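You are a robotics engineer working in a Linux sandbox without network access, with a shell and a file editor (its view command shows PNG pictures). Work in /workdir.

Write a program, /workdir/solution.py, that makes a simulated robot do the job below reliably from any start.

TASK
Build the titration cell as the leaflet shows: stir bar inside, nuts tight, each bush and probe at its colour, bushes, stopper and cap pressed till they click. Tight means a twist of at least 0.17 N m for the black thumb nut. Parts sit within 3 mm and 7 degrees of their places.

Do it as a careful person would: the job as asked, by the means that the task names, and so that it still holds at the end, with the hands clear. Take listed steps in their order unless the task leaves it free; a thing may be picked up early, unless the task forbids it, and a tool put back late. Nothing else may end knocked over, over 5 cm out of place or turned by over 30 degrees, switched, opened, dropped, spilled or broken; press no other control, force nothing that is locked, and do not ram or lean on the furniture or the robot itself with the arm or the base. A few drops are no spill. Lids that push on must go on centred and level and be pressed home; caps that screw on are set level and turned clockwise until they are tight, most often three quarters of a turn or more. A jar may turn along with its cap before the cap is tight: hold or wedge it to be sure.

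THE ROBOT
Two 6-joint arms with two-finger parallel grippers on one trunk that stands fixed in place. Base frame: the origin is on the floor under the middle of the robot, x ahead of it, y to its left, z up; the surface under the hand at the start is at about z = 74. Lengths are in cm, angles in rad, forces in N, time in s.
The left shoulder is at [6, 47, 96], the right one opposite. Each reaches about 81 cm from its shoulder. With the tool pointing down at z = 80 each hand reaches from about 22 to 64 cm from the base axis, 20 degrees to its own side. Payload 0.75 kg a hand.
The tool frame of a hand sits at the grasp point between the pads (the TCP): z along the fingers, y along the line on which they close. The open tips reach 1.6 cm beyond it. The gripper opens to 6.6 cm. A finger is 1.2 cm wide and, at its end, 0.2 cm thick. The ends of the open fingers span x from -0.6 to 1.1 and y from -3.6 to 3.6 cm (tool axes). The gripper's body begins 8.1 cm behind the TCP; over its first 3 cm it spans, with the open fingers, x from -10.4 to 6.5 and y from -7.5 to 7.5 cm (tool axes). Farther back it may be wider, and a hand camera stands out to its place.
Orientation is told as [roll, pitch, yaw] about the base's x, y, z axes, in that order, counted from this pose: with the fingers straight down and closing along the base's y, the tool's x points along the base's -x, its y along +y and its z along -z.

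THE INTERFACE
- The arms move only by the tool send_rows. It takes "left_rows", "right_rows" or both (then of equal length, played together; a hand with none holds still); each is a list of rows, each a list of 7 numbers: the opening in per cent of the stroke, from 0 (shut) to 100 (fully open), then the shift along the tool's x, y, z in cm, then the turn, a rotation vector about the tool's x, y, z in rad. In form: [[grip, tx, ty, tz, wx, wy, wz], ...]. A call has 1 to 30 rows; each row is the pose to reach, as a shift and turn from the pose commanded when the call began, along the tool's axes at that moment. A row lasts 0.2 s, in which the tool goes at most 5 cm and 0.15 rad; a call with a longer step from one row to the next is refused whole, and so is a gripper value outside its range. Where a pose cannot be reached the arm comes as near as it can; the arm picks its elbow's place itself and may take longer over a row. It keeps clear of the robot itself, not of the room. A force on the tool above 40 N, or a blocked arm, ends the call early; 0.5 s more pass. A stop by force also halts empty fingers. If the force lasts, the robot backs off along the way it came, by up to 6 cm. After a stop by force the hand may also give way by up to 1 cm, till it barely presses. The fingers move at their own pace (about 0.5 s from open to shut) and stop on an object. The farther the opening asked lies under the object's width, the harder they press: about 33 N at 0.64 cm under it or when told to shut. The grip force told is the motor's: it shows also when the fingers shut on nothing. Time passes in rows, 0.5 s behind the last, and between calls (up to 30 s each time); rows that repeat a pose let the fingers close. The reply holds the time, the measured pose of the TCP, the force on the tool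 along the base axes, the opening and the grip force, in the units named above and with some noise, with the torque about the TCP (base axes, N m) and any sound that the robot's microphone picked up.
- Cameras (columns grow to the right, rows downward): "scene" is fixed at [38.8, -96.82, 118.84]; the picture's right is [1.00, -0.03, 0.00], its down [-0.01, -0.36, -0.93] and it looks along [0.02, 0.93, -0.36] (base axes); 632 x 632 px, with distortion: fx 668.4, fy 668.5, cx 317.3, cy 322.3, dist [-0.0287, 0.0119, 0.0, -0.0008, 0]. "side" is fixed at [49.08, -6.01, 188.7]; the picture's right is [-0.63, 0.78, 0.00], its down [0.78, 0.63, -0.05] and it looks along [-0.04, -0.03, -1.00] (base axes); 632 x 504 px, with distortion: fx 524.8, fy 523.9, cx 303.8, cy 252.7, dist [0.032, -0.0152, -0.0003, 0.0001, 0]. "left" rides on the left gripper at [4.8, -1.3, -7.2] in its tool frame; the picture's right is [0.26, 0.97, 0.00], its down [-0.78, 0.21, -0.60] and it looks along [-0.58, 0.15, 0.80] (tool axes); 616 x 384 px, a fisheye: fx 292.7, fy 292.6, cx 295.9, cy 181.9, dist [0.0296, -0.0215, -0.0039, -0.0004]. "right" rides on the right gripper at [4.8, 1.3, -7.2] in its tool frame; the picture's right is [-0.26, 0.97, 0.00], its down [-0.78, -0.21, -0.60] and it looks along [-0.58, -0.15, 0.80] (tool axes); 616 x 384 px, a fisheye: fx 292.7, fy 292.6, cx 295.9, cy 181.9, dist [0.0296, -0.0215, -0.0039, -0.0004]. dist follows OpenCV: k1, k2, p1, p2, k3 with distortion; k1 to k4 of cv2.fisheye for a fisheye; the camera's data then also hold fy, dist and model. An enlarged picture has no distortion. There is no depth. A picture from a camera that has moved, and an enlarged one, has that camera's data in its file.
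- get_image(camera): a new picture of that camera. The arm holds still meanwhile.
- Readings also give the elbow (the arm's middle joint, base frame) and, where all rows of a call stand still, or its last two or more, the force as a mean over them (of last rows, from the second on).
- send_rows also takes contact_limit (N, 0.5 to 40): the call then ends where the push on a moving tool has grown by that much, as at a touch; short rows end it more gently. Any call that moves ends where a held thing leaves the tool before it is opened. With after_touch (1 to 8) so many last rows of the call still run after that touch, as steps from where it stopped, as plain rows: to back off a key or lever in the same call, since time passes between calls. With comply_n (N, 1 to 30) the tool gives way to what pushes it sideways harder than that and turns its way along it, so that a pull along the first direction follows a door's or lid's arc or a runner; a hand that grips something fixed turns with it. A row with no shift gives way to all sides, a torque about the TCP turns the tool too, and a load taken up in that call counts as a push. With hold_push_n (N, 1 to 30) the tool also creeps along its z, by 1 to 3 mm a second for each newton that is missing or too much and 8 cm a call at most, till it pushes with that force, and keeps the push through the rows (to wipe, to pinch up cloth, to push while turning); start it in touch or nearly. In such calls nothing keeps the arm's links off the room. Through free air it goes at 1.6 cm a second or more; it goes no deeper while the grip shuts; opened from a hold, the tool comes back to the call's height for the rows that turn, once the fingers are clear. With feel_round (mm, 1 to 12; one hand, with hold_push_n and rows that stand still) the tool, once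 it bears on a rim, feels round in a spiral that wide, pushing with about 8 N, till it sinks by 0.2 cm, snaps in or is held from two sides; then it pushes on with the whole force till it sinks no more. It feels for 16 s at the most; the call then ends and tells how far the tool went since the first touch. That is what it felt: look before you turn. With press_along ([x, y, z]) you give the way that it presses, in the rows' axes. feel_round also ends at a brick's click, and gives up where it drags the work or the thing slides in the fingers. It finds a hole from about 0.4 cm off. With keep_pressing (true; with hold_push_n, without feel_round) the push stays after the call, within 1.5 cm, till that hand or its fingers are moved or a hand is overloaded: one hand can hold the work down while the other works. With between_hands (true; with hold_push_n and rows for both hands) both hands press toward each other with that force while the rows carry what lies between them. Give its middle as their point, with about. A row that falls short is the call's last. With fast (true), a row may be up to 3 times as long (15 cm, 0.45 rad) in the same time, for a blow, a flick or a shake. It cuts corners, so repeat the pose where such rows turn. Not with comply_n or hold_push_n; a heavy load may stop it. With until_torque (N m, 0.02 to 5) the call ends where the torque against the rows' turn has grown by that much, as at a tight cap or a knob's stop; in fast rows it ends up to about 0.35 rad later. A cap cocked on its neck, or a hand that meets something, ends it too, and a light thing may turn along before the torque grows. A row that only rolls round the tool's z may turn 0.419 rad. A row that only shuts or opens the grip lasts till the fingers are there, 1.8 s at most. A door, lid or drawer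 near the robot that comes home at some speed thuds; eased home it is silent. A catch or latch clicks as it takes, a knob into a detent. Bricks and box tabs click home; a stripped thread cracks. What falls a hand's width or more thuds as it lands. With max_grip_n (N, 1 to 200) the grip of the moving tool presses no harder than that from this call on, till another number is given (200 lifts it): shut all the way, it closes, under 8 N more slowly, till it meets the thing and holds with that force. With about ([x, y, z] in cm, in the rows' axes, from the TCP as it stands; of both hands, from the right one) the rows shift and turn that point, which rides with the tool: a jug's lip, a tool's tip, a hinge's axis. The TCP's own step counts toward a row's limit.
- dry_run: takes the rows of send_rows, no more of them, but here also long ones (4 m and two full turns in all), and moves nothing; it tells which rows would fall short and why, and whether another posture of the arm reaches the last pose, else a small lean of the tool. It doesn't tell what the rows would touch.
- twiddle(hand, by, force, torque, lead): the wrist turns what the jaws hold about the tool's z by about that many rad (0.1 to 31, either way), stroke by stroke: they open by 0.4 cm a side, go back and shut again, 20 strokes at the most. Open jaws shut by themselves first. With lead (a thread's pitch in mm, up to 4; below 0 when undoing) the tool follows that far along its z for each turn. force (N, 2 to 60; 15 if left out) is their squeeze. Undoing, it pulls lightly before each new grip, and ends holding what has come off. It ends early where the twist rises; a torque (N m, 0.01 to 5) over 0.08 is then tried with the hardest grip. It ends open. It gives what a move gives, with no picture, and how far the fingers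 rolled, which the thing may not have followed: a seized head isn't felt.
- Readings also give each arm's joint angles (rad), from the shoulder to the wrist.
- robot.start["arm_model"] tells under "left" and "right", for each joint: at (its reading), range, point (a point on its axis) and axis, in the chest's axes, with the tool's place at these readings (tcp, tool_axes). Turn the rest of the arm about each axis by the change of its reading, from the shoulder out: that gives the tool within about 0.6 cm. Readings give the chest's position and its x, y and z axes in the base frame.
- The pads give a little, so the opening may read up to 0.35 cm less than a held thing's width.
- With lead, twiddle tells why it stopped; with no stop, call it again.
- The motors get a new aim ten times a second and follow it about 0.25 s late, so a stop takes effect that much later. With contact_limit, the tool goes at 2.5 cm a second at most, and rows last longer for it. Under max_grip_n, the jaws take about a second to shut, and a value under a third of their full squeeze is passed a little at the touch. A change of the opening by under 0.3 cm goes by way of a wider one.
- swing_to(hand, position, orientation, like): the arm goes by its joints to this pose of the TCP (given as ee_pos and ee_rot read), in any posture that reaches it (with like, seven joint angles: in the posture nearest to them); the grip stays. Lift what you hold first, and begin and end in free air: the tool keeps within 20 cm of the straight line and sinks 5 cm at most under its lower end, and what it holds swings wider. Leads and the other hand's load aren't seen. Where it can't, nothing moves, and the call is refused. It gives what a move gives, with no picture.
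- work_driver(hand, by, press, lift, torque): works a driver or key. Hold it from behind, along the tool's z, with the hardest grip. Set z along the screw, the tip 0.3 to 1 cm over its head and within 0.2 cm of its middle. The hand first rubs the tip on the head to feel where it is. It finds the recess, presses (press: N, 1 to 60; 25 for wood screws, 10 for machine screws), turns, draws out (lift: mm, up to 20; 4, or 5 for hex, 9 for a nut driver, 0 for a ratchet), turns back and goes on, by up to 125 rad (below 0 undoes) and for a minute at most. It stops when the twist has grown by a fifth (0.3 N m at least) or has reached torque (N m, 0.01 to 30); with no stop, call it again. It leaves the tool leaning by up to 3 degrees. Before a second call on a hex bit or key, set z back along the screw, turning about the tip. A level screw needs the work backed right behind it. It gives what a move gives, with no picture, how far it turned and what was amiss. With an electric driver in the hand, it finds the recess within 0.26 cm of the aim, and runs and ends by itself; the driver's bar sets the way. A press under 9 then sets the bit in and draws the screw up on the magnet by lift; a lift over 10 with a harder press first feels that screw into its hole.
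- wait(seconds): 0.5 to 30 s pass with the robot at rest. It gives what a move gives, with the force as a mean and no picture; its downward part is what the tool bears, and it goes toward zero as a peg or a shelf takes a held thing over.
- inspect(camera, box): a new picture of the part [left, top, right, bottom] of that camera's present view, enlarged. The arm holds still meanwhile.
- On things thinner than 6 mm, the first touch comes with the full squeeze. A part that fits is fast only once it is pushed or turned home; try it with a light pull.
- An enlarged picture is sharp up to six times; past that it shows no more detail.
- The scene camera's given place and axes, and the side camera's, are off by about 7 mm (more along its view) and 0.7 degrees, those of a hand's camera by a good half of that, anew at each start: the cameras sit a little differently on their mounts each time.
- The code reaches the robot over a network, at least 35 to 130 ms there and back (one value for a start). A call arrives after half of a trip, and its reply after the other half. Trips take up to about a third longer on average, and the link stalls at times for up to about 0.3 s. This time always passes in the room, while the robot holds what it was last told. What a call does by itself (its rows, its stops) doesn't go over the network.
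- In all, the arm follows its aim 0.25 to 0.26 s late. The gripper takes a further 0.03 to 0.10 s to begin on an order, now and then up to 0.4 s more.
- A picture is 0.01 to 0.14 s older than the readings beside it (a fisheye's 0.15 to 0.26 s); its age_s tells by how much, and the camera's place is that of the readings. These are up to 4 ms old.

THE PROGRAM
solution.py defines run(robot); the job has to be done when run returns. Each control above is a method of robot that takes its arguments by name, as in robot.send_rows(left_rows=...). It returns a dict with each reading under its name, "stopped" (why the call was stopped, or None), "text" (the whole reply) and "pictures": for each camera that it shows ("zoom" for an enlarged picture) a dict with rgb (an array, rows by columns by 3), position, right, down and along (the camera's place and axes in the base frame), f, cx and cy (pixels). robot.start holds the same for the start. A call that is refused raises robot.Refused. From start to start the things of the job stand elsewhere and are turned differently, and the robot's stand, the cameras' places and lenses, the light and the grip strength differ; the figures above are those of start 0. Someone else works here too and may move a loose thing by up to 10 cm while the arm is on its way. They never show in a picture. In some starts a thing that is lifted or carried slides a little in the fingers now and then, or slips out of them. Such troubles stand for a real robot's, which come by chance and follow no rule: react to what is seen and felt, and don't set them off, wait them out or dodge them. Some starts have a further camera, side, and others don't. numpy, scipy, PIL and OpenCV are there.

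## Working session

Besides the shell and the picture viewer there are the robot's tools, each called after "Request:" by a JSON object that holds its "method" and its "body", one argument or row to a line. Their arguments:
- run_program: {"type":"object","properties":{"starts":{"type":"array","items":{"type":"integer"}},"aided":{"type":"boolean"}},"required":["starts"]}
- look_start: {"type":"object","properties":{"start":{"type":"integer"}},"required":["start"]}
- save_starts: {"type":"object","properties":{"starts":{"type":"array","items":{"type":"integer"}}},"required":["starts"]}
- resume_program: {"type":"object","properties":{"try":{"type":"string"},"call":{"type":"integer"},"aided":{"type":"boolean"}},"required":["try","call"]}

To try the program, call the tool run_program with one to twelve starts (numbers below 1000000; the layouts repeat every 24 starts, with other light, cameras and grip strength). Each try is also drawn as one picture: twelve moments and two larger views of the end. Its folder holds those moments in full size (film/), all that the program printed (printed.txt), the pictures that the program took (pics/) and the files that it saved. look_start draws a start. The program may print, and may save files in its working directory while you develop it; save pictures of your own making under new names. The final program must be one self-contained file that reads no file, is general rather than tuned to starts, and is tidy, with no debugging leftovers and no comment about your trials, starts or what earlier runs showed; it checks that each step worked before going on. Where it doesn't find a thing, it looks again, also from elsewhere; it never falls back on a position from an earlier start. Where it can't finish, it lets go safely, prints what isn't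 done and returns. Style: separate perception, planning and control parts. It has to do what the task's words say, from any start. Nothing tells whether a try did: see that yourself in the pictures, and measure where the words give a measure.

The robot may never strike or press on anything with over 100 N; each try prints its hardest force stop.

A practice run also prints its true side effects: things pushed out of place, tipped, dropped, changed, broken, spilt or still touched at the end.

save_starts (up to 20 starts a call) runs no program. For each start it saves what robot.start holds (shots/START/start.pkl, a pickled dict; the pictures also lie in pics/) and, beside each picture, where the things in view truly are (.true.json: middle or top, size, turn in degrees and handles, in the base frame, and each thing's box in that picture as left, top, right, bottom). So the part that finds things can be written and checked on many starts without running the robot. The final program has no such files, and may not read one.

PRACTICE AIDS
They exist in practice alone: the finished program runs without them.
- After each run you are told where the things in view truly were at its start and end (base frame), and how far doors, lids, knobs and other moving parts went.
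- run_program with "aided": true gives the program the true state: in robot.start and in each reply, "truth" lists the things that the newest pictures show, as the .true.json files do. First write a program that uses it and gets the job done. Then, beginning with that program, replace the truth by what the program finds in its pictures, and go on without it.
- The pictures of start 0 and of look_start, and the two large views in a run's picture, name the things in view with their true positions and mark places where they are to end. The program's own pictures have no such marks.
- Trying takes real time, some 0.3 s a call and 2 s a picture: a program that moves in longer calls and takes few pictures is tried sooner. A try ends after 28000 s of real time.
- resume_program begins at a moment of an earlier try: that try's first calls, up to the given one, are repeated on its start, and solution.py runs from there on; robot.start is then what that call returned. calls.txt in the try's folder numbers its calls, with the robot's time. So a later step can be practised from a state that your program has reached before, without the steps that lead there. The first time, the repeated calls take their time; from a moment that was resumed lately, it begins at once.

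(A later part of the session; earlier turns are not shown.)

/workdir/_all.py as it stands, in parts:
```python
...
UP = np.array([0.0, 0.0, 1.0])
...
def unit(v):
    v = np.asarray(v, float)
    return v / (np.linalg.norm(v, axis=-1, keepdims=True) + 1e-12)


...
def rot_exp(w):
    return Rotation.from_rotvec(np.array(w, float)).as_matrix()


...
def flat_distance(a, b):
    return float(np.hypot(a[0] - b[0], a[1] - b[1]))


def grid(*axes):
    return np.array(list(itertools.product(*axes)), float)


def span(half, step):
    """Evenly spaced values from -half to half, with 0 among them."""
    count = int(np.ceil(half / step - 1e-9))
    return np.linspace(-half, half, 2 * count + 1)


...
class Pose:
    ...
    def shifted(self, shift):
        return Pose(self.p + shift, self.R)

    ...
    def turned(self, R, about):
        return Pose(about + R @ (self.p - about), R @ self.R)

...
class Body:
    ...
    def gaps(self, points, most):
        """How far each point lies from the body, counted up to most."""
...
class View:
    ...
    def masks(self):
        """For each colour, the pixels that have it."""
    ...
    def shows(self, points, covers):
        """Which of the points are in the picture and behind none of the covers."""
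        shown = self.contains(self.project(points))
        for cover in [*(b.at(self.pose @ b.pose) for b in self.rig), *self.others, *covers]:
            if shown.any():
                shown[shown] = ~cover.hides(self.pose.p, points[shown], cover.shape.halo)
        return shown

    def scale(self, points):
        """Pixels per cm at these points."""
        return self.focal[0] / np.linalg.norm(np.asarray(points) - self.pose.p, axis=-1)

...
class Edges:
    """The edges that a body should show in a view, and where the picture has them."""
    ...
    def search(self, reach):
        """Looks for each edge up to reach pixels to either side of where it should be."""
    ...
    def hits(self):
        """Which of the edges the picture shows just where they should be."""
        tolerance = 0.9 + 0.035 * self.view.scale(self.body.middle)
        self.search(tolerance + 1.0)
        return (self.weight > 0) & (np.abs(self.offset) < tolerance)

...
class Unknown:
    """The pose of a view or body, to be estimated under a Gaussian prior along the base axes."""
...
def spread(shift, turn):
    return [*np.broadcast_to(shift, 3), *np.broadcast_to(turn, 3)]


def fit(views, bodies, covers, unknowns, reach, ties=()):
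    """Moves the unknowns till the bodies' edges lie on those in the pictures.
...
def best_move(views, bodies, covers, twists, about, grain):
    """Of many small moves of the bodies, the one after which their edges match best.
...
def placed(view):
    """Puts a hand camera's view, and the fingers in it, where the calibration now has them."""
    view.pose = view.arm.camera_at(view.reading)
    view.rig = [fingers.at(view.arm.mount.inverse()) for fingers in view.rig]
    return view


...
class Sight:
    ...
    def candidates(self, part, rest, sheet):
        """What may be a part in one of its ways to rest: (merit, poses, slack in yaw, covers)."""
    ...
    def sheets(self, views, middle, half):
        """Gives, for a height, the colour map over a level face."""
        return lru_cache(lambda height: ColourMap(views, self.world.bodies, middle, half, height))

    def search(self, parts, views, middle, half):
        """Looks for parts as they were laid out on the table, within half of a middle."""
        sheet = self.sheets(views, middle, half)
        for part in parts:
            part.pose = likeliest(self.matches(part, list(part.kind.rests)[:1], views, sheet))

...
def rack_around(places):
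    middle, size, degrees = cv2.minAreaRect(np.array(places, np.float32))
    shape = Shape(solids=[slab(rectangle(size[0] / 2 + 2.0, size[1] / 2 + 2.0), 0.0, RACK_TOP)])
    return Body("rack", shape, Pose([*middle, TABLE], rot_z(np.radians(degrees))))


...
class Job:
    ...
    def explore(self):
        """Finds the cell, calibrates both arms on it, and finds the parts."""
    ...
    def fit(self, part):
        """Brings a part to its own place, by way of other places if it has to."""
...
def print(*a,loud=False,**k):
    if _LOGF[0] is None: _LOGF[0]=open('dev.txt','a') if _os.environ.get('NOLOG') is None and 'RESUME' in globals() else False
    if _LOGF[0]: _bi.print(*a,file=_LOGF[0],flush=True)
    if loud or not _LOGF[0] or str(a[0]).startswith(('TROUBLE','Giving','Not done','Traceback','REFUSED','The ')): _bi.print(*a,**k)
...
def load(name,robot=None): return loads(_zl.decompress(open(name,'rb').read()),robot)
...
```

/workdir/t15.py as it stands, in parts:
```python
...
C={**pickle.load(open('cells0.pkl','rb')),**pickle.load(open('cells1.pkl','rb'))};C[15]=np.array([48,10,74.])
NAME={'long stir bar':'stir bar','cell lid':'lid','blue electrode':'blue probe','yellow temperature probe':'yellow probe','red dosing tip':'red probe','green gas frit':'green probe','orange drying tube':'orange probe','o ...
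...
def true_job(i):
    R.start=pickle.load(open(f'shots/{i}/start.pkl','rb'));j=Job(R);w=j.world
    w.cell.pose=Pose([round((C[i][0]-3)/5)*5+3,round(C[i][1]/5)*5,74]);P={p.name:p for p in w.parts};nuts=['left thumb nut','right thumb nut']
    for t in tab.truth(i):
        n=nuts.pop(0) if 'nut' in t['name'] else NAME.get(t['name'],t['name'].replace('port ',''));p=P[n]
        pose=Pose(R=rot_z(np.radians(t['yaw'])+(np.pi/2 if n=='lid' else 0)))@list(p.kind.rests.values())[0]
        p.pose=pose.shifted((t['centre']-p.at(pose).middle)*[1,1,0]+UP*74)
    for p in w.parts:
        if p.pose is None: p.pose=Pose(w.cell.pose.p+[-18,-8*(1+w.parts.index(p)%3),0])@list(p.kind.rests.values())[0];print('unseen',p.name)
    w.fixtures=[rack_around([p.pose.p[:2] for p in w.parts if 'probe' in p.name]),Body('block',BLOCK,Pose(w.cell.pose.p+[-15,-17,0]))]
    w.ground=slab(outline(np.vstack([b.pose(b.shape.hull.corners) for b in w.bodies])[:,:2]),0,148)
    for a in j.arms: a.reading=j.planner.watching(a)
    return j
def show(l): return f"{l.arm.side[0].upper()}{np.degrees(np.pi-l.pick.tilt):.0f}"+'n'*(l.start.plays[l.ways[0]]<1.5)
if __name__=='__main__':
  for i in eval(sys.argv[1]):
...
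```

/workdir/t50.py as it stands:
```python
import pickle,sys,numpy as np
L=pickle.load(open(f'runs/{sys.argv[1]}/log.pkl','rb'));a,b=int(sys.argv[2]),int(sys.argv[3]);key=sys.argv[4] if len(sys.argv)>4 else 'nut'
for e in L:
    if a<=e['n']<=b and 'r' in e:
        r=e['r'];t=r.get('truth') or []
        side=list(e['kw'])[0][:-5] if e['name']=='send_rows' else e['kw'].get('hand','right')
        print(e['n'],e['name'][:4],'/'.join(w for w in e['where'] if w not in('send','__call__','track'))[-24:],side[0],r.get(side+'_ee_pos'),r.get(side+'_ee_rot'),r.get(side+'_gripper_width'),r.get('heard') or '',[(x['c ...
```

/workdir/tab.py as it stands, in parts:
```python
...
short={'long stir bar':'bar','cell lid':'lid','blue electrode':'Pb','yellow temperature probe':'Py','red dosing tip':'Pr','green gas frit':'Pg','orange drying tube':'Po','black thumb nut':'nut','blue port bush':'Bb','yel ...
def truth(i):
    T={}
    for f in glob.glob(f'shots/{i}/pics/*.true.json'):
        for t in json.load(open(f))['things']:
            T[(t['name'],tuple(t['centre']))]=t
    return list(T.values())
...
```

View /workdir/v/a.png

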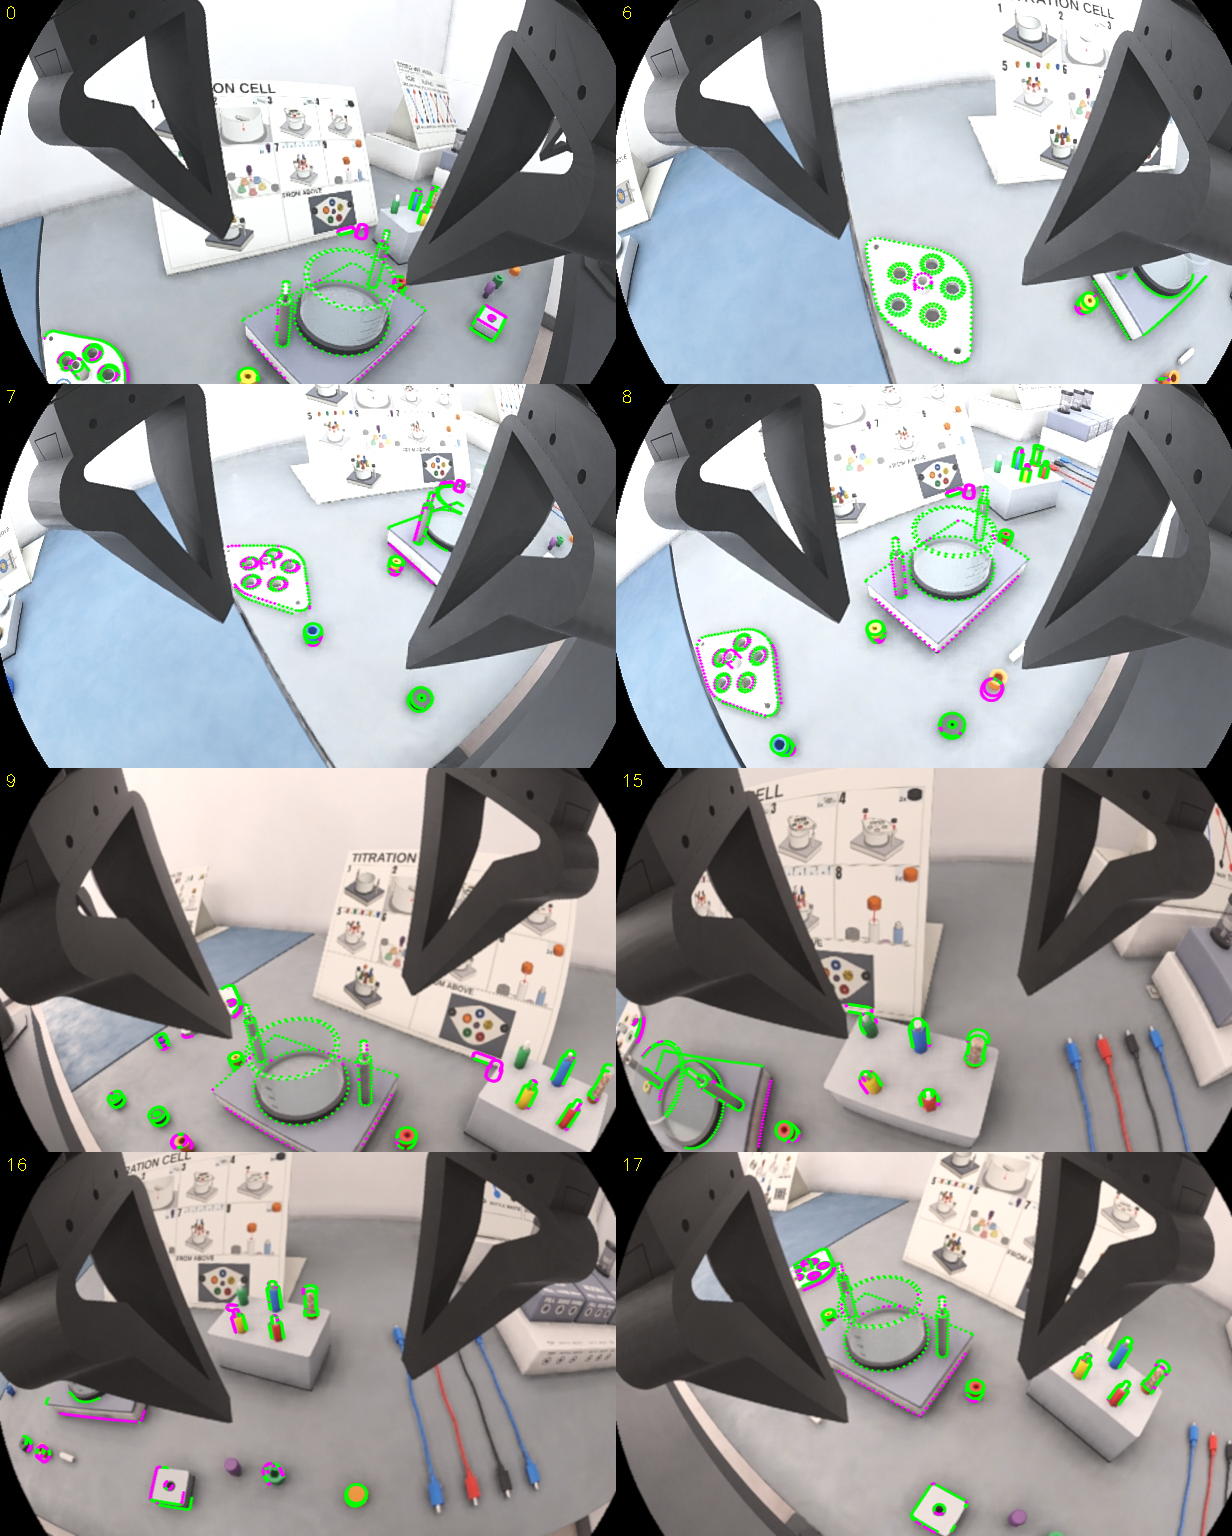

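```bash
cd /workdir; export OMP_NUM_THREADS=1; cat > t57.py <<'E'
# layouts relative to the cell; rack pattern
from t15 import *
rel={}
for i in range(24):
    c=np.array([round((C[i][0]-3)/5)*5+3,round(C[i][1]/5)*5])
    T=tab.truth(i)
    for t in T: rel.setdefault(tab.short[t['name']],[]).append(np.array(t['centre'][:2])-c)
    P={tab.short[t['name']]:np.array(t['centre'][:2]) for t in T if tab.short[t['name']][0]=='P'}
    if len(P)==5:
        u=unit(P['Po']-P['Pg']);v=np.array([-u[1],u[0]])
        print(i,{k:tuple(np.round([(p-P['Pb'])@u,(p-P['Pb'])@v],1).tolist()) for k,p in P.items()},round(np.degrees(np.arctan2(u[1],u[0]))))
for k,v in rel.items(): v=np.array(v);print(k,len(v),v.min(0),v.max(0),np.median(v,0))
E
python3 t57.py
```

```text
0 {'Pb': (0.0, 0.0), 'Py': (-2.5, -5.0), 'Pr': (2.5, -5.0), 'Pg': (-5.0, 0.0), 'Po': (5.0, -0.0)} -107
1 {'Pb': (0.0, 0.0), 'Py': (-2.4, -5.0), 'Pr': (2.5, -5.0), 'Pg': (-5.0, -0.0), 'Po': (5.1, -0.0)} -65
2 {'Pb': (0.0, 0.0), 'Py': (-2.5, -4.9), 'Pr': (2.5, -5.0), 'Pg': (-4.9, 0.0), 'Po': (5.0, 0.0)} -121
3 {'Pb': (0.0, 0.0), 'Py': (-2.6, -5.1), 'Pr': (2.5, -5.1), 'Pg': (-5.0, -0.0), 'Po': (4.9, -0.0)} -104
4 {'Pb': (0.0, 0.0), 'Py': (-2.6, -5.0), 'Pr': (2.5, -5.0), 'Pg': (-5.0, -0.0), 'Po': (5.0, -0.0)} -60
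5 {'Pb': (0.0, 0.0), 'Py': (-2.5, -5.0), 'Pr': (2.5, -5.0), 'Pg': (-5.0, -0.0), 'Po': (5.0, 0.0)} -65
6 {'Pb': (0.0, 0.0), 'Py': (-2.5, -5.0), 'Pr': (2.5, -5.0), 'Pg': (-5.0, 0.0), 'Po': (5.0, 0.0)} -59
7 {'Pb': (0.0, 0.0), 'Py': (-2.5, -4.9), 'Pr': (2.6, -5.0), 'Pg': (-5.0, 0.0), 'Po': (5.0, 0.0)} -93
8 {'Pb': (0.0, 0.0), 'Py': (-2.5, -5.0), 'Pr': (2.6, -5.0), 'Pg': (-4.9, 0.0), 'Po': (5.1, 0.0)} -66
9 {'Pb': (0.0, 0.0), 'Py': (-2.5, -5.0), 'Pr': (2.5, -5.0), 'Pg': (-5.0, -0.0), 'Po': (5.0, -0.0)} -95
10 {'Pb': (0.0, 0.0), 'Py': (-2.5, -5.1), 'Pr': (2.5, -5.1), 'Pg': (-5.0, -0.0), 'Po': (5.0, -0.0)} -124
11 {'Pb': (0.0, 0.0), 'Py': (-2.5, -5.0), 'Pr': (2.5, -5.0), 'Pg': (-4.9, -0.0), 'Po': (5.0, -0.0)} -53
12 {'Pb': (0.0, 0.0), 'Py': (-2.5, -5.0), 'Pr': (2.5, -4.9), 'Pg': (-5.0, 0.0), 'Po': (5.0, 0.0)} -97
13 {'Pb': (0.0, 0.0), 'Py': (-2.4, -5.0), 'Pr': (2.6, -5.0), 'Pg': (-4.9, 0.0), 'Po': (5.0, 0.0)} -116
14 {'Pb': (0.0, 0.0), 'Py': (-2.5, -5.0), 'Pr': (2.5, -5.0), 'Pg': (-4.9, 0.0), 'Po': (5.0, 0.0)} -126
15 {'Pb': (0.0, 0.0), 'Py': (-2.5, -5.0), 'Pr': (2.4, -5.0), 'Pg': (-5.0, -0.0), 'Po': (4.9, -0.0)} -114
16 {'Pb': (0.0, 0.0), 'Py': (-2.5, -4.9), 'Pr': (2.6, -4.9), 'Pg': (-4.9, 0.0), 'Po': (5.0, 0.0)} -104
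17 {'Pb': (0.0, 0.0), 'Py': (-2.5, -5.0), 'Pr': (2.5, -5.0), 'Pg': (-5.0, 0.0), 'Po': (5.0, 0.0)} -59
18 {'Pb': (0.0, 0.0), 'Py': (-2.5, -5.0), 'Pr': (2.6, -5.0), 'Pg': (-5.0, -0.0), 'Po': (5.0, -0.0)} -109
19 {'Pb': (0.0, 0.0), 'Py': (-2.5, -5.0), 'Pr': (2.6, -4.9), 'Pg': (-5.0, 0.0), 'Po': (5.0, 0.0)} -87
20 {'Pb': (0.0, 0.0), 'Py': (-2.5, -5.0), 'Pr': (2.5, -5.0), 'Pg': (-4.9, -0.0), 'Po': (5.0, -0.0)} -72
21 {'Pb': (0.0, 0.0), 'Py': (-2.6, -4.9), 'Pr': (2.4, -5.0), 'Pg': (-5.1, -0.0), 'Po': (5.0, -0.0)} -100
22 {'Pb': (0.0, 0.0), 'Py': (-2.5, -5.1), 'Pr': (2.5, -5.0), 'Pg': (-5.1, -0.0), 'Po': (4.9, -0.0)} -72
23 {'Pb': (0.0, 0.0), 'Py': (-2.5, -5.0), 'Pr': (2.5, -5.0), 'Pg': (-5.0, 0.0), 'Po': (5.0, 0.0)} -64
bar 24 [-20.6  -9.9] [-6. 23.] [-14.1   7.9]
lid 24 [ 3.6 18.9] [11.1 34.5] [ 8.1 24.6]
Pb 24 [  4.4 -27.9] [ 13.  -16.7] [  8.85 -23.35]
Py 24 [ -1.1 -26.5] [  8.3 -14.5] [  4.15 -21.95]
Pr 24 [ -0.3 -31.1] [  7.8 -18.7] [  4.45 -26.4 ]
Pg 24 [  2.8 -23.2] [ 13.7 -12.2] [  8.35 -18.55]
Po 24 [  2.3 -32.6] [ 12.9 -21.3] [  8.7 -28.2]
nut 48 [-21.6   7.9] [-5.3 33.5] [-16.15  23.65]
Bb 24 [-20.1  12.4] [ 2.6 33.2] [-9.75 26.1 ]
By 24 [-20.3   4.6] [ 1.1 30.4] [-8.4 17.4]
Br 24 [-16.8 -19.1] [ 3.8 -3.7] [-10.9 -11.3]
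Bg 24 [-17.5 -39.7] [ 11.  -16.3] [ -6.35 -27.15]
Bo 24 [-16.9  -1.7] [ 4.  19.9] [-12.6   8.4]
cap 24 [-20.8 -38.8] [ -3.3 -17. ] [-11.2 -28.5]
stop 24 [-21.2 -28.7] [-4.1  3. ] [-14.2  -12.35]
```

```bash
cd /workdir; cat src/a_geometry*
```

```text
import copy
import heapq
import itertools
from dataclasses import dataclass, field
from functools import cached_property, lru_cache

import cv2
import numpy as np
from scipy.spatial import ConvexHull
from scipy.spatial.transform import Rotation

# ======================================================================================
# Geometry (cm, rad)
# ======================================================================================

UP = np.array([0.0, 0.0, 1.0])
ORIGIN = np.zeros(3)


def unit(v):
    v = np.asarray(v, float)
    return v / (np.linalg.norm(v, axis=-1, keepdims=True) + 1e-12)


def wrap(angle):
    return (angle + np.pi) % (2 * np.pi) - np.pi


def plane_turn(angle, i, j):
    """The rotation, or a stack of them, that takes axis i toward axis j."""
    R = np.zeros((*np.shape(angle), 3, 3))
    R[..., 3 - i - j, 3 - i - j] = 1.0
    R[..., i, i] = R[..., j, j] = np.cos(angle)
    R[..., j, i] = np.sin(angle)
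    R[..., i, j] = -R[..., j, i]
    return R


def rot_z(angle):
    return plane_turn(angle, 0, 1)


def rot_y(angle):
    return plane_turn(angle, 2, 0)


def rot_exp(w):
    return Rotation.from_rotvec(np.array(w, float)).as_matrix()


def rot_log(R):
    return Rotation.from_matrix(R).as_rotvec()


def rot_between(a, b):
    """The least rotation that takes direction a to direction b."""
    axis = np.cross(a, b)
    return rot_exp(unit(axis) * np.arctan2(np.linalg.norm(axis), np.dot(a, b)))


def bearing(v):
    return np.arctan2(v[1], v[0])


def flat_distance(a, b):
    return float(np.hypot(a[0] - b[0], a[1] - b[1]))


def grid(*axes):
    return np.array(list(itertools.product(*axes)), float)


def span(half, step):
    """Evenly spaced values from -half to half, with 0 among them."""
    count = int(np.ceil(half / step - 1e-9))
    return np.linspace(-half, half, 2 * count + 1)


def lever(arm):
    """Takes a twist about one point to the same twist about a point that lies arm from it."""
    matrix = np.eye(6)
    matrix[:3, 3:] = np.cross(np.eye(3), arm).T
    return matrix


class Pose:
    """A rigid transform: rotation R, then shift p."""

    def __init__(self, p=ORIGIN, R=np.eye(3)):
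        self.p, self.R = np.array(p, float), np.array(R, float)

    def __matmul__(self, other):
        R = self.R @ other.R
        return Pose(self.R @ other.p + self.p, 1.5 * R - 0.5 * R @ R.T @ R)  # kept orthonormal

    def __call__(self, points):
        return np.asarray(points, float) @ self.R.T + self.p

    def inverse(self):
        return Pose(-self.R.T @ self.p, self.R.T)

    def shifted(self, shift):
        return Pose(self.p + shift, self.R)

    def raised(self, height):
        return self.shifted(UP * height)

    def turned(self, R, about):
        return Pose(about + R @ (self.p - about), R @ self.R)

    def nudged(self, twist):
        """Shifted and turned about its own origin, both along the outer axes."""
        return Pose(self.p + twist[:3], rot_exp(twist[3:]) @ self.R)

    def spun(self, angle):
        """Turned about its own z axis."""
        return Pose(self.p, self.R @ rot_z(angle))

    def toward(self, other, share):
        return self.nudged(share * self.twist_to(other))

    def twist_to(self, other):
        return np.r_[other.p - self.p, rot_log(other.R @ self.R.T)]

    @property
    def axis(self):
        return self.R[:, 2]

    @property
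    def tilt(self):
        return float(np.arccos(np.clip(self.R[2, 2], -1, 1)))

    @property
    def yaw(self):
        return bearing(self.R[:, 0])


class Solid:
    """A convex body, kept as its corners and its bounding planes."""

    def __init__(self, corners):
        hull = ConvexHull(np.asarray(corners, float))
        self.corners, self.faces = hull.points[hull.vertices], hull.points[hull.simplices]
        self.planes = np.unique(hull.equations.round(6), axis=0)
        self.middle = (self.corners.min(0) + self.corners.max(0)) / 2
        self.radius = np.linalg.norm(self.corners - self.middle, axis=1).max()

    def distance(self, points):
        """Signed distance; it errs on the short side near corners."""
        return (points @ self.planes[:, :3].T + self.planes[:, 3]).max(-1)

    def surface(self, spacing):
        """Its corners, and points all over its faces about spacing apart."""
        points = [self.corners]
        for face in self.faces:
            count = int(2 * np.ptp(face, axis=0).max() / spacing) + 1
            shares = grid(range(count + 1), range(count + 1))
            shares = shares[shares.sum(1) <= count] / count
            points.append(face[0] + shares @ (face[1:] - face[0]))
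        points = np.vstack(points)
        _, first = np.unique((points / spacing).round(), axis=0, return_index=True)
        return points[np.union1d(first, np.arange(len(self.corners)))]

    def hides(self, eye, points, grow):
        """Which of the points lie behind the solid, grown by a margin, as seen from eye."""
        rays = points - eye
        slope = rays @ self.planes[:, :3].T
        slope[np.abs(slope) < 1e-9] = 1e-9
        t = -(self.planes[:, :3] @ eye + self.planes[:, 3] - grow) / slope
        enter = np.where(slope < 0, t, 0.0).max(1)
        leave = np.where(slope > 0, t, 1.0).min(1)
        return enter < np.minimum(leave, 1 - 0.03 / np.linalg.norm(rays, axis=1))


def circle(radius, count, at=(0.0, 0.0), phase=0.0):
    a = phase + np.arange(count) * 2 * np.pi / count
    return np.c_[np.cos(a), np.sin(a)] * radius + at


def rectangle(half_x, half_y, at=(0.0, 0.0), rounding=0.0):
    signs = np.array([[1, 1], [-1, 1], [-1, -1], [1, -1]])
    centres = signs * [half_x - rounding, half_y - rounding] + at
    if not rounding:
        return centres
    return outline(np.vstack([circle(rounding, 12, c) for c in centres]))


def outline(points):
    return points[ConvexHull(points).vertices]


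def at_height(points, z):
    return np.c_[points, np.full(len(points), z)]


def slab(polygon, z0, z1):
    return Solid(np.vstack([at_height(polygon, z0), at_height(polygon, z1)]))


class Shape:
    """What a thing looks like (edge samples) and the room it takes (convex solids).

    An edge sample holds its point, its tangent, the normals of the two faces that meet in
    it, and two contrasts as RGB weights: the thing against its background, for when the
    edge is an outline, and the first face against the second, for when both are seen.
    Solids hide what lies behind them or within their halo; glass only takes room.
    """

    def __init__(self, spacing=0.1, solids=(), halo=0.05):
        self.spacing, self.halo = spacing, halo
        self.edges = np.zeros((0, 6, 3))
        self.solids, self.glass = list(solids), []

    @cached_property
    def hull(self):
        return Solid(np.vstack([solid.corners for solid in self.solids + self.glass]))

    @cached_property
    def skin(self):
        return np.vstack([solid.surface(0.6) for solid in self.solids + self.glass])

    def add_edges(self, points, tangent, first, second, look, crease=ORIGIN):
        columns = np.broadcast_arrays(points, tangent, unit(first), unit(second), look, crease)
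        self.edges = np.concatenate([self.edges, np.stack(columns, 1)])
        return self

    def line(self, a, b, first, second, look, crease=ORIGIN):
        a, b = np.array(a, float), np.array(b, float)
        count = max(1, round(np.linalg.norm(b - a) / self.spacing))
        points = a + (b - a) * ((np.arange(count) + 0.5) / count)[:, None]
        return self.add_edges(points, unit(b - a), first, second, look, crease)

    def rim(self, radius, z, first, second, look, crease=ORIGIN, at=(0.0, 0.0)):
        """A level circle between two faces whose normals are given as (radial, upward)."""
        count = int(np.clip(2 * np.pi * radius / self.spacing, 20, 120))
        radial = at_height(circle(1.0, count), 0.0)
        return self.add_edges(radial * radius + [*at, z], np.cross(UP, radial),
                              radial * first[0] + UP * first[1],
                              radial * second[0] + UP * second[1], look, crease)

    def paint(self, radius, z, contrast, at=(0.0, 0.0)):
        """A circle on a level face, with the contrast of its inside against its outside."""
        return self.rim(radius, z, (-0.01, 1), (0.01, 1), ORIGIN, contrast, at)

    def lathe(self, profile, look, at=(0.0, 0.0), top=ORIGIN, ends=(True, True), solid=True):
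        """A convex body of revolution; profile lists (radius, z) from the bottom up."""
        profile = np.array(profile, float)
        steps = np.diff(profile, axis=0)
        normals = [(0, -1), *unit(steps[:, ::-1] * [1, -1]), (0, 1)]
        last = len(profile) - 1
        for k, (radius, z) in enumerate(profile):
            if (k > 0 or ends[0]) and (k < last or ends[1]):
                self.rim(radius, z, normals[k + 1], normals[k], look,
                         top if k == last else ORIGIN, at)
        sides = 40
        spokes = at_height(circle(1.0, sides), 0.0)
        before, after = (at_height(circle(1.0, sides, phase=s * np.pi / sides), 0.0)
                         for s in (-1, 1))
        for (r0, z0), (r1, z1), (out, up) in zip(profile, profile[1:], normals[1:]):
            if z1 - z0 > 0.25:
                for spoke, a, b in zip(spokes, before, after):
                    self.line(spoke * r0 + [*at, z0], spoke * r1 + [*at, z1],
                              a * out + UP * up, b * out + UP * up, look)
        if solid:
            self.solids.append(Solid(np.vstack([at_height(circle(r, 16, at), z)
                                                for r, z in profile])))
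        return self

    def loft(self, lower, upper, look, top=ORIGIN, rims=(None, None)):
        """A convex body between two level polygons (n x 3) that run anticlockwise."""
        normals = unit(np.cross(np.roll(lower, -1, 0) - lower, upper - lower))
        below, above = (look if rim is None else rim for rim in rims)
        for k, normal in enumerate(normals):
            following = (k + 1) % len(lower)
            self.line(upper[k], upper[following], UP, normal, above, top)
            self.line(lower[k], lower[following], normal, -UP, below)
            self.line(lower[k], upper[k], normals[k - 1], normal, look)
        self.solids.append(Solid(np.vstack([lower, upper])))
        return self

    def prism(self, polygon, z0, z1, look, top=ORIGIN, rims=(None, None)):
        return self.loft(at_height(polygon, z0), at_height(polygon, z1), look, top, rims)

    def finished(self):
        """Drops the samples that have no contrast to look for."""
        self.edges = self.edges[np.abs(self.edges[:, 4:]).sum((1, 2)) > 0]
        return self


class Body:
    """A shape at a place."""

    def __init__(self, name, shape, pose=None):
        self.name, self.shape, self.pose = name, shape, pose

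    def at(self, pose):
        return Body(self.name, self.shape, pose)

    @property
    def middle(self):
        return self.pose(self.shape.hull.middle)

    @property
    def top(self):
        return self.pose(self.shape.hull.corners)[:, 2].max()

    @property
    def bottom(self):
        return self.pose(self.shape.hull.corners)[:, 2].min()

    def gaps(self, points, most):
        """How far each point lies from the body, counted up to most."""
        gaps = np.full(len(points), float(most))
        hull = self.shape.hull
        near = np.flatnonzero(((points - self.middle) ** 2).sum(1) < (hull.radius + most) ** 2)
        if len(near):
            local = (points[near] - self.pose.p) @ self.pose.R
            for solid in self.shape.solids + self.shape.glass:
                gaps[near] = np.minimum(gaps[near], solid.distance(local))
        return gaps

    def gap_to(self, other, most):
        """How far two bodies lie apart, counted up to most."""
        pairs = (self, other), (other, self)
        for a, b in pairs:
            if a.shape.hull.distance((b.middle - a.pose.p) @ a.pose.R) > b.shape.hull.radius + most:
                return most
        return min(a.gaps(b.pose(b.shape.skin), most).min() for a, b in pairs)

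    def hides(self, eye, points, grow):
        hidden = np.zeros(len(points), bool)
        eye, points = (eye - self.pose.p) @ self.pose.R, (points - self.pose.p) @ self.pose.R
        rays = unit(points - eye)

        def in_line(solid):
            offset = solid.middle - eye
            return offset @ offset - (rays @ offset) ** 2 < (solid.radius + 2 * abs(grow)) ** 2

        if in_line(self.shape.hull).any():
            for solid in self.shape.solids:
                near = in_line(solid) & ~hidden
                if near.any():
                    hidden[near] = solid.hides(eye, points[near], grow)
        return hidden
```

```bash
cd /workdir; export OMP_NUM_THREADS=1; cat > t58.py <<'E'
# collect features of survey candidates
from t15 import *
import re
def truth_of(layout):
    T={}
    for t in tab.truth(layout):
        n='nut' if 'nut' in t['name'] else NAME.get(t['name'],t['name'].replace('port ',''))
        T.setdefault(n,[]).append(np.array(t['centre']))
    return T
def feats(view,body,covers,colour):
    e=Edges(view,body,covers)
    if not len(e): return None
    h=e.hits();sc=float(view.scale(body.middle))
    m=view.masks[colour];r=1.0+0.08*sc
    def at(p):
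        p=np.clip(p.round().astype(int),0,view.size-1);return m[p[:,1],p[:,0]]
    return dict(scale=sc,hits=h,weight=e.weight.copy(),offset=e.offset.copy(),ang=np.arctan2(e.across[:,1],e.across[:,0]),inside=at(e.pixels-r*e.across),outside=at(e.pixels+r*e.across),either=e.contrast[:,0]==9,
       eye=view.pose.p)
def match(body,guesses,views,turn,covers,most):
    middle = body.at(guesses[0])
    top = middle.middle * [1, 1, 0] + UP * (middle.top - 0.5)
    views = sorted(views, key=lambda view: -view.scale(top))
    views = list(itertools.islice((v for v in views if v.shows(top[None], covers)[0]), most))
    if not views: return guesses[0],[]
    twists = grid(span(1.2, 0.2), span(1.2, 0.2), [0], [0], [0], {-turn, 0.0, turn})
    trials = []
    for guess in guesses:
        twist, score = best_move(views[:4], [body.at(guess)], covers, twists, top, 0.2)
        trials.append((score, guess.turned(rot_exp(twist[3:]), top).shifted(twist[:3])))
    b = body.at(max(trials, key=lambda trial: trial[0])[1])
    views = [view.at(view.pose) for view in views]
    unknowns = [Unknown(b, spread((1.0, 1.0, 1e-3), (1e-4, 1e-4, 2 * turn + 1e-4)))]
    fit(views, [b], covers, unknowns + [Unknown(v, spread(0.1, 1e-4)) for v in views], 0.3)
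    return b.pose,[feats(v,b,covers,body.kind.colour) for v in views]
if __name__=='__main__':
  out=[]
  files=sorted(glob.glob('runs/0[23]*/explore.bin'))[int(sys.argv[1])::2]
  for f in files:
    try: job=load(f)
    except Exception as e: print(f,'cannot load',e);continue
    lay=int(re.search(r'start(\d+)',f)[1])%24;T=truth_of(lay);t0=time.time()
    views=[placed(v) for v in job.views];w=job.world;s=job.sight
    for v in views: v.masks
    for p in w.parts: p.pose=None
    sheet_=s.sheets(views,w.cell.pose.p+[-5.,-3,0],(21.,42.))
    rack=rack_around([T[k][0][:2] for k in T if 'probe' in k])
    for part in w.parts:
        if part.name=='right thumb nut': continue
        n='nut' if 'nut' in part.name else part.name
        for merit,guesses,slack,covers in s.candidates(part,list(part.kind.rests)[0],sheet_):
            if w.cell.gaps(guesses[0](part.kind.mark)[None],1.0)[0]<=0: continue
            pose,F=match(part,guesses,views,slack,[w.cell]+covers+[rack]*('probe' not in n),8)
            mid=part.at(pose).middle
            out.append(dict(f=f,lay=lay,name=n,merit=merit,mid=mid,cell=w.cell.pose.p,d=min(flat_distance(mid,t) for t in T[n]),F=[x for x in F if x],inrack=rack.gaps(mid[None],1)[0]<=0))
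    print(f,round(time.time()-t0),flush=True)
  pickle.dump(out,open(f'cand{sys.argv[1]}.pkl','wb'))
E
(python3 t58.py 0 > a0.log 2>&1 &); time python3 t58.py 1 > a1.log 2>&1; sleep 5; tail -3 a0.log a1.log; grep -c cannot a0.log a1.log
```

```text
Still running in the background as job /tmp/bash_jobs.1000/5b9b14d93cce (pid 8486).
```

```bash
cd /workdir; cat a0.log a1.log; free -m
```

```text
runs/021_start24/explore.bin 30
runs/022_start0/explore.bin 29
runs/023_start0/explore.bin 30
runs/024_start1/explore.bin 25
runs/024_start6/explore.bin 25
runs/025_start1/explore.bin 26
runs/025_start11/explore.bin 32
runs/025_start15/explore.bin 24
runs/025_start7/explore.bin 21
runs/026_start1/explore.bin 22
runs/026_start12/explore.bin 22
runs/026_start14/explore.bin 24
runs/026_start6/explore.bin 26
runs/027_start1/explore.bin 26
runs/027_start12/explore.bin 25
runs/027_start14/explore.bin 27
runs/027_start6/explore.bin 29
runs/028_start13/explore.bin 27
runs/028_start6/explore.bin 28
runs/029_start1/explore.bin 25
runs/029_start12/explore.bin 24
runs/030_start0/explore.bin 28
runs/021_start27/explore.bin 30
runs/022_start3/explore.bin 29
runs/023_start3/explore.bin 25
runs/024_start15/explore.bin 31
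runs/024_start9/explore.bin 21
runs/025_start10/explore.bin 27
runs/025_start12/explore.bin 28
runs/025_start6/explore.bin 23
runs/025_start8/explore.bin 24
runs/026_start10/explore.bin 25
runs/026_start13/explore.bin 19
runs/026_start15/explore.bin 26
runs/026_start7/explore.bin 26
runs/027_start10/explore.bin 29
runs/027_start13/explore.bin 21
runs/027_start15/explore.bin 27
runs/027_start7/explore.bin 25
runs/028_start15/explore.bin 30
runs/028_start7/explore.bin 25
runs/029_start11/explore.bin 29
runs/029_start8/explore.bin 27
runs/030_start16/explore.bin 27
               total        used        free      shared  buff/cache   available
Mem:            3991         999        2531          13         706        2991
Swap:              0           0           0
```

```bash
cd /workdir; export OMP_NUM_THREADS=1; grep -n -B6 -A14 "STOP" runs/031_start16/dev.txt | cut -c1-200; python3 t50.py 031_start16 476 488 | cut -c1-260; cat src/g_control.py
```

```text
58-  tw 19@146 26@142 25@136 25@130 20@124 31@117 85.8
59-  tw 15@117 31@114 85.8
60-  gauge#15 right thumb nut [0.83 0.94 0.86 1.  ]
61-[476] t=854 cpu=61 right thumb nut
62-leg orange bush [('left', 54, np.float64(9.2))]
63-  spot#16 orange bush 0.99
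64:  STOP 484 send_rows stopped in row 4 (left hand): the force on the tool passed its limit at 43 N (the readings
65-TROUBLE stopped in row 4 (left hand): the force on the tool passed its limit at 43 N (the readings are from after the stop); the commanded pose is now the measured one
66-leg orange bush [('left', 42, np.float64(9.0)), ('right', 28, np.float64(2.5))]
67-  spot#17 orange bush 1.0
68-   grip 1.81 [ 0.049 -0.063  0.032  0.008 -0.003  0.005]
69-REFUSED swing_to it found no way there; nothing moved
70-REFUSED swing_to it found no way there; nothing moved
71-REFUSED swing_to it found no way there; nothing moved
72-leg orange bush [('right', 28, np.float64(2.5))]
73-  spot#18 orange bush 0.89
74-   grip 1.82 [ 0.032  0.055  0.011 -0.004 -0.004 -0.003]
75-  gauge#19 orange bush [0.83 0.96 0.96 0.96]
76-  enter h 0.84 [-0.03 -0.04  0.16 -0.03  0.  ] F [-4.5 -3.2  1.9] T [ 0.06 -0.05 -0.05] w 1.82
77-  enter h 0.14 [-0.    0.07  0.13  0.11 -0.  ] F [0.9 0.9 5. ] T [-0.23  0.13  0.03] w 1.82
78-  HEARD 529 snap send_rows ['push_home', 'press', 'send', '__call__']
476 insp /gauge/look_at_seat/zoom r None None None  [([54.4, -2.2, 85.7], 0, -71.0), ([54.4, -17.8, 85.8], 0, 114.0)]
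477 send travel/cross r [54.47, -17.45, 91.4] [0.028, -0.181, 0.553] 3.54  [([54.4, -2.2, 85.7], 0, -71.0), ([54.4, -17.8, 85.8], 0, 114.0)]
478 swin nd_by/travel/cross/swing r [35.97, -25.67, 99.98] [0.136, -0.948, 0.491] 3.54  [([54.4, -2.2, 85.7], 0, -71.0), ([54.4, -17.8, 85.8], 0, 114.0)]
479 send travel/cross r [35.95, -25.68, 99.96] [0.138, -0.948, 0.489] 3.54  [([54.4, -2.2, 85.7], 0, -71.0), ([54.4, -17.8, 85.8], 0, 114.0)]
480 swin reach/travel/cross/swing l [56.64, 1.22, 92.61] [0.08, -0.895, -1.183] 3.29  [([54.4, -2.2, 85.7], 0, -71.0), ([54.4, -17.8, 85.8], 0, 114.0)]
481 send travel/cross l [56.62, 0.96, 80.2] [0.077, -0.923, -1.183] 3.29  [([54.4, -2.2, 85.7], 0, -71.0), ([54.4, -17.8, 85.8], 0, 114.0)]
482 send pick/approach/open_to l [56.63, 0.98, 79.99] [0.075, -0.92, -1.183] 3.13  [([54.4, -2.2, 85.7], 0, -71.0), ([54.4, -17.8, 85.8], 0, 114.0)]
483 insp pick/approach/spot/zoom r None None None  [([54.4, -2.2, 85.7], 0, -71.0), ([54.4, -17.8, 85.8], 0, 114.0)]
484 send grasp/glide l [56.78, 0.96, 77.94] [0.075, -0.93, -1.199] 3.6  [([54.4, -2.2, 85.7], 0, -71.0), ([54.4, -17.8, 85.8], 0, 114.0)]
485 wait stall/persist/take_stock r [35.84, -25.61, 99.94] [0.147, -0.951, 0.483] 3.54  [([54.4, -2.2, 85.7], 0, -71.0), ([54.4, -17.8, 85.8], 0, 114.0)]
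486 send travel/cross l [56.99, 1.34, 92.35] [0.098, -0.894, -1.198] 3.08  [([54.4, -2.2, 85.7], 0, -71.0), ([54.4, -17.8, 85.8], 0, 114.0)]
487 swin reach/travel/cross/swing l [56.87, 2.25, 92.26] [-0.057, 0.674, 1.995] 3.08  [([54.4, -2.2, 85.7], 0, -71.0), ([54.4, -17.8, 85.8], 0, 114.0)]
488 send travel/cross l [56.57, 2.14, 78.55] [-0.04, 0.677, 1.993] 3.08  [([54.4, -2.2, 85.7], 0, -71.0), ([54.4, -17.8, 85.8], 0, 114.0)]
# ======================================================================================
# Control: moving an arm with soft, sticking joints
# ======================================================================================

# How far a joint's aim leads its angle while that falls and while it rises: a fixed part
# in rad, and a part for each N m of the arm's weight on the joint.
LEAD_FALLING = np.array([[-0.7, -2.8, -8.2, -4.8, -6.4, -5.0], [0, -4.6, -2.5, -19, 0, 0]]) * 1e-3
LEAD_RISING = np.array([[0.7, -2.0, 12.6, 4.8, 6.7, 5.0], [0, -0.5, -3.4, -19, -14, 0]]) * 1e-3
STIFFNESS = np.array([43.0, 250.0, 230.0, 20.0, 50.0, 10.0])     # N m per rad
LANDING_NOISE = np.array([1.5, 2.5, 3.0, 2.5, 2.5, 2.5]) * 1e-3
LEAST_STEP = 4e-4


class Trouble(Exception):
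    """Something went wrong that the step at hand cannot mend by itself."""


class Refusal(Trouble):
    """The robot would not do what it was asked."""


class Loss(Trouble):
    """A thing is nowhere to be seen."""


class Link:
    """Passes calls to the robot, hands the readings to the arms and counts the clicks heard."""

    def __init__(self, robot):
        self.robot, self.start, self.latches = robot, robot.start, 0
        self.arms = [Arm(self, "left"), Arm(self, "right")]
        self.arms[0].other, self.arms[1].other = self.arms[::-1]

    def __call__(self, control, **arguments):
        try:
            reply = getattr(self.robot, control)(**arguments)
        except self.robot.Refused as refusal:
            raise Refusal(str(refusal)) from refusal
        for arm in self.arms:
            if f"{arm.side}_ee_pos" in reply:
                arm.note(reply)
        heard = str(reply.get("heard"))
        self.latches += heard.count("snap") + heard.count("click") - heard.count("pop")
        return reply


class Arm:
    """One arm. reading and aim are the robot's joint angles, q the true ones."""

    def __init__(self, link, side):
        start = link.start
        self.link, self.side = link, side
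        self.signs = np.array([-1, 1, 1, -1, 1, -1]) if side == "left" else np.ones(6)
        self.linkage = Linkage(np.add(start["chest position"], start["arm_model"][side]["point"][1]))
        self.offsets, self.bias = np.zeros(6), Pose()
        self.trim = np.zeros((2, 6))
        self.other, self.load, self.hold = None, None, None
        self.note(start)
        self.aim, self.opening = self.reading, STROKE
        self.is_adrift = False      # after a stop, the aim is known only roughly till the next swing
        self.told_mount = self.linkage.tool(self.reading).inverse() @ View(start["pictures"][side]).told
        self.mount = self.told_mount

    def note(self, reply):
        def told(name):
            return np.array(reply[f"{self.side}_{name}"], float)

        tool = Pose(told("ee_pos"), Rotation.from_euler("xyz", told("ee_rot")).as_matrix() @ HAND_DOWN)
        angles = np.delete(told("joint angles"), 2) * self.signs
        self.reading = self.linkage.approach(angles, tool, ORIGIN, spread(0.01, 1e-3), 1e-3)
        self.width, self.torque = float(told("gripper_width")), told("wrist_torque")

    def holds(self, part):
        return abs(self.width + 0.1 - part.kind.width) < 0.4

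    def take_up(self, reply, aim):
        """Checks the reply to a move toward an aim."""
        self.aim = aim
        if reply["stopped"]:
            self.aim, self.is_adrift = self.aim_for(self.q, np.zeros(6)), True
            raise Trouble(reply["stopped"])
        if self.load and not self.holds(self.load):
            raise Trouble(f"the {self.load.name} has slipped")

    @property
    def q(self):
        return self.reading + self.offsets

    @property
    def tool(self):
        return self.bias @ self.linkage.tool(self.q)

    @property
    def camera(self):
        return self.tool @ self.mount

    @property
    def height(self):
        """How far the load is over its seat."""
        return self.load.height_of(self.tool @ self.hold)

    def over_seat(self, height):
        """The tool pose that holds the load a height over its seat."""
        home = self.load.home_for(self.tool @ self.hold)
        return home.shifted(home.axis * height) @ self.hold.inverse()

    def camera_at(self, reading):
        return self.linkage.tool(reading + self.offsets) @ self.mount

    def bodies(self):
        return [body.at(self.bias @ body.pose)
                for body in self.linkage.bodies(self.q, self.width, self.side)]

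    def leads(self, q):
        """How far the aims lead the joints while these fall and while they rise."""
        load = np.array([np.ones(6), self.linkage.weight_torques(q)])
        return (np.array([LEAD_FALLING, LEAD_RISING]) * load).sum(1) + self.trim

    def aim_for(self, q, step):
        """The aim that brings each joint to q by a step, or leaves it at rest."""
        falling, rising = self.leads(q)
        share = (1 + np.sign(step) * (np.abs(step) > LEAST_STEP)) / 2
        return q - self.offsets + falling + share * (rising - falling)

    def send(self, aims, **options):
        """Plays joint aims as rows."""
        rows, last = [], self.aim
        for aim in aims:
            twist = self.linkage.tool(last).twist_to(self.linkage.tool(aim))
            count = int(max(np.linalg.norm(twist[:3]) / 4.0, np.linalg.norm(twist[3:]) / 0.145)) + 1
            rows += list(np.linspace(last, aim, count + 1)[1:])
            last = aim
        for first in range(0, len(rows), 30):
            origin = self.linkage.tool(self.aim).inverse()
            steps = [origin @ self.linkage.tool(aim) for aim in rows[first:first + 30]]
            grip = 100 * self.opening / STROKE
            table = [[float(value) for value in (grip, *step.p, *rot_log(step.R))] for step in steps]
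            reply = self.link("send_rows", **{f"{self.side}_rows": table}, **options)
            self.take_up(reply, rows[first:first + 30][-1])

    def track(self, path):
        """Follows true joint angles and comes to rest at the last."""
        aims = [self.aim_for(q, q - before) for before, q in zip([self.q, *path], path)]
        self.send(aims + aims[-1:])

    def swing(self, q, splits=2):
        """Goes to true joint angles through free air, in parts if need be; False if refused."""
        aim = self.aim_for(q, q - self.q)
        tool = self.linkage.tool(aim)
        try:
            reply = self.link(
                "swing_to", hand=self.side, position=tool.p.tolist(),
                orientation=Rotation.from_matrix(tool.R @ HAND_DOWN).as_euler("xyz").tolist(),
                like=np.insert(aim * self.signs, 2, 0.0).tolist())
        except Refusal:
            return splits > 0 and all(self.swing(stop, splits - 1) for stop in ((self.q + q) / 2, q))
        self.bias, self.trim, self.is_adrift = Pose(), self.trim / 2, False
        self.take_up(reply, aim)
        return True

    def line_to(self, goal, pace, q=None):
        """Joint angles along a straight line to a tool pose, pace cm apart."""
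        goal, path = self.bias.inverse() @ goal, [self.q if q is None else q]
        start = self.linkage.tool(path[0])
        twist = start.twist_to(goal)
        count = int(max(np.linalg.norm(twist[:3]) / pace, np.linalg.norm(twist[3:]) / 0.135)) + 1
        for share in np.arange(1, count + 1) / count:
            tool = self.linkage.within_reach(start.toward(goal, share))
            path.append(self.linkage.approach(path[-1], tool, ORIGIN, spread(0.005, 0.002), 0.1))
        return path[1:]

    def glide(self, *goals, pace=2.0):
        path = []
        for goal in goals:
            path += self.line_to(goal, pace, path[-1] if path else None)
        self.track(path)

    def step_to(self, goal, point, tolerance):
        """The step of those joints that bring a point of the tool surest to its goal.

        Each joint that moves lands a little off, so the others are better left at rest.
        """
        at = self.tool @ Pose(point)
        miss = at.twist_to(goal @ Pose(point)) / tolerance
        jacobian = self.linkage.jacobian(self.q, self.bias.inverse()(at.p)) / tolerance[:, None]
        best = (np.inf, None)
        for moving in grid(*[(0, 1)] * 6)[1:]:
            columns = jacobian * moving
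            step = np.linalg.solve(columns.T @ columns + np.eye(6) / 0.1 ** 2, columns.T @ miss)
            risk = ((columns @ step - miss) ** 2).sum() + ((columns * LANDING_NOISE) ** 2).sum()
            best = min(best, (risk, step), key=lambda option: option[0])
        return best[1], np.linalg.norm(miss)

    def settle(self, goal, point, tolerance, tries=5):
        """Trims the tool, in free air, till a point of it is within a tolerance of its goal."""
        for _ in range(tries):
            step, miss = self.step_to(goal, point, np.array(tolerance))
            debug("settle", miss, (self.tool @ Pose(point)).twist_to(goal @ Pose(point)), step)
            if miss < 1.0:
                return
            target = self.q + step
            self.track([target])
            for sense, trim in zip((-1, 1), self.trim):
                trim += 0.5 * np.clip(target - self.q, -0.008, 0.008) * (sense * step > -LEAST_STEP)

    def press(self, q, force, outward=0.0):
        """Bears down and outward through the load with forces, in N, without leaving a posture."""
        jacobian = self.linkage.jacobian(q, self.linkage.tool(q)(self.hold.p))
        torques = rot_z(q[0]) @ [outward, 0.0, -force] @ jacobian[:3] / 100
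        aim = self.aim_for(q, np.sign(torques)) + torques / STIFFNESS
        self.send([(self.aim + aim) / 2, aim, aim])

    def open_to(self, width):
        self.opening = min(width, STROKE)
        self.send([self.aim])

    def shut(self, force=200.0):
        self.opening = 0.0
        self.send([self.aim], max_grip_n=force)
```

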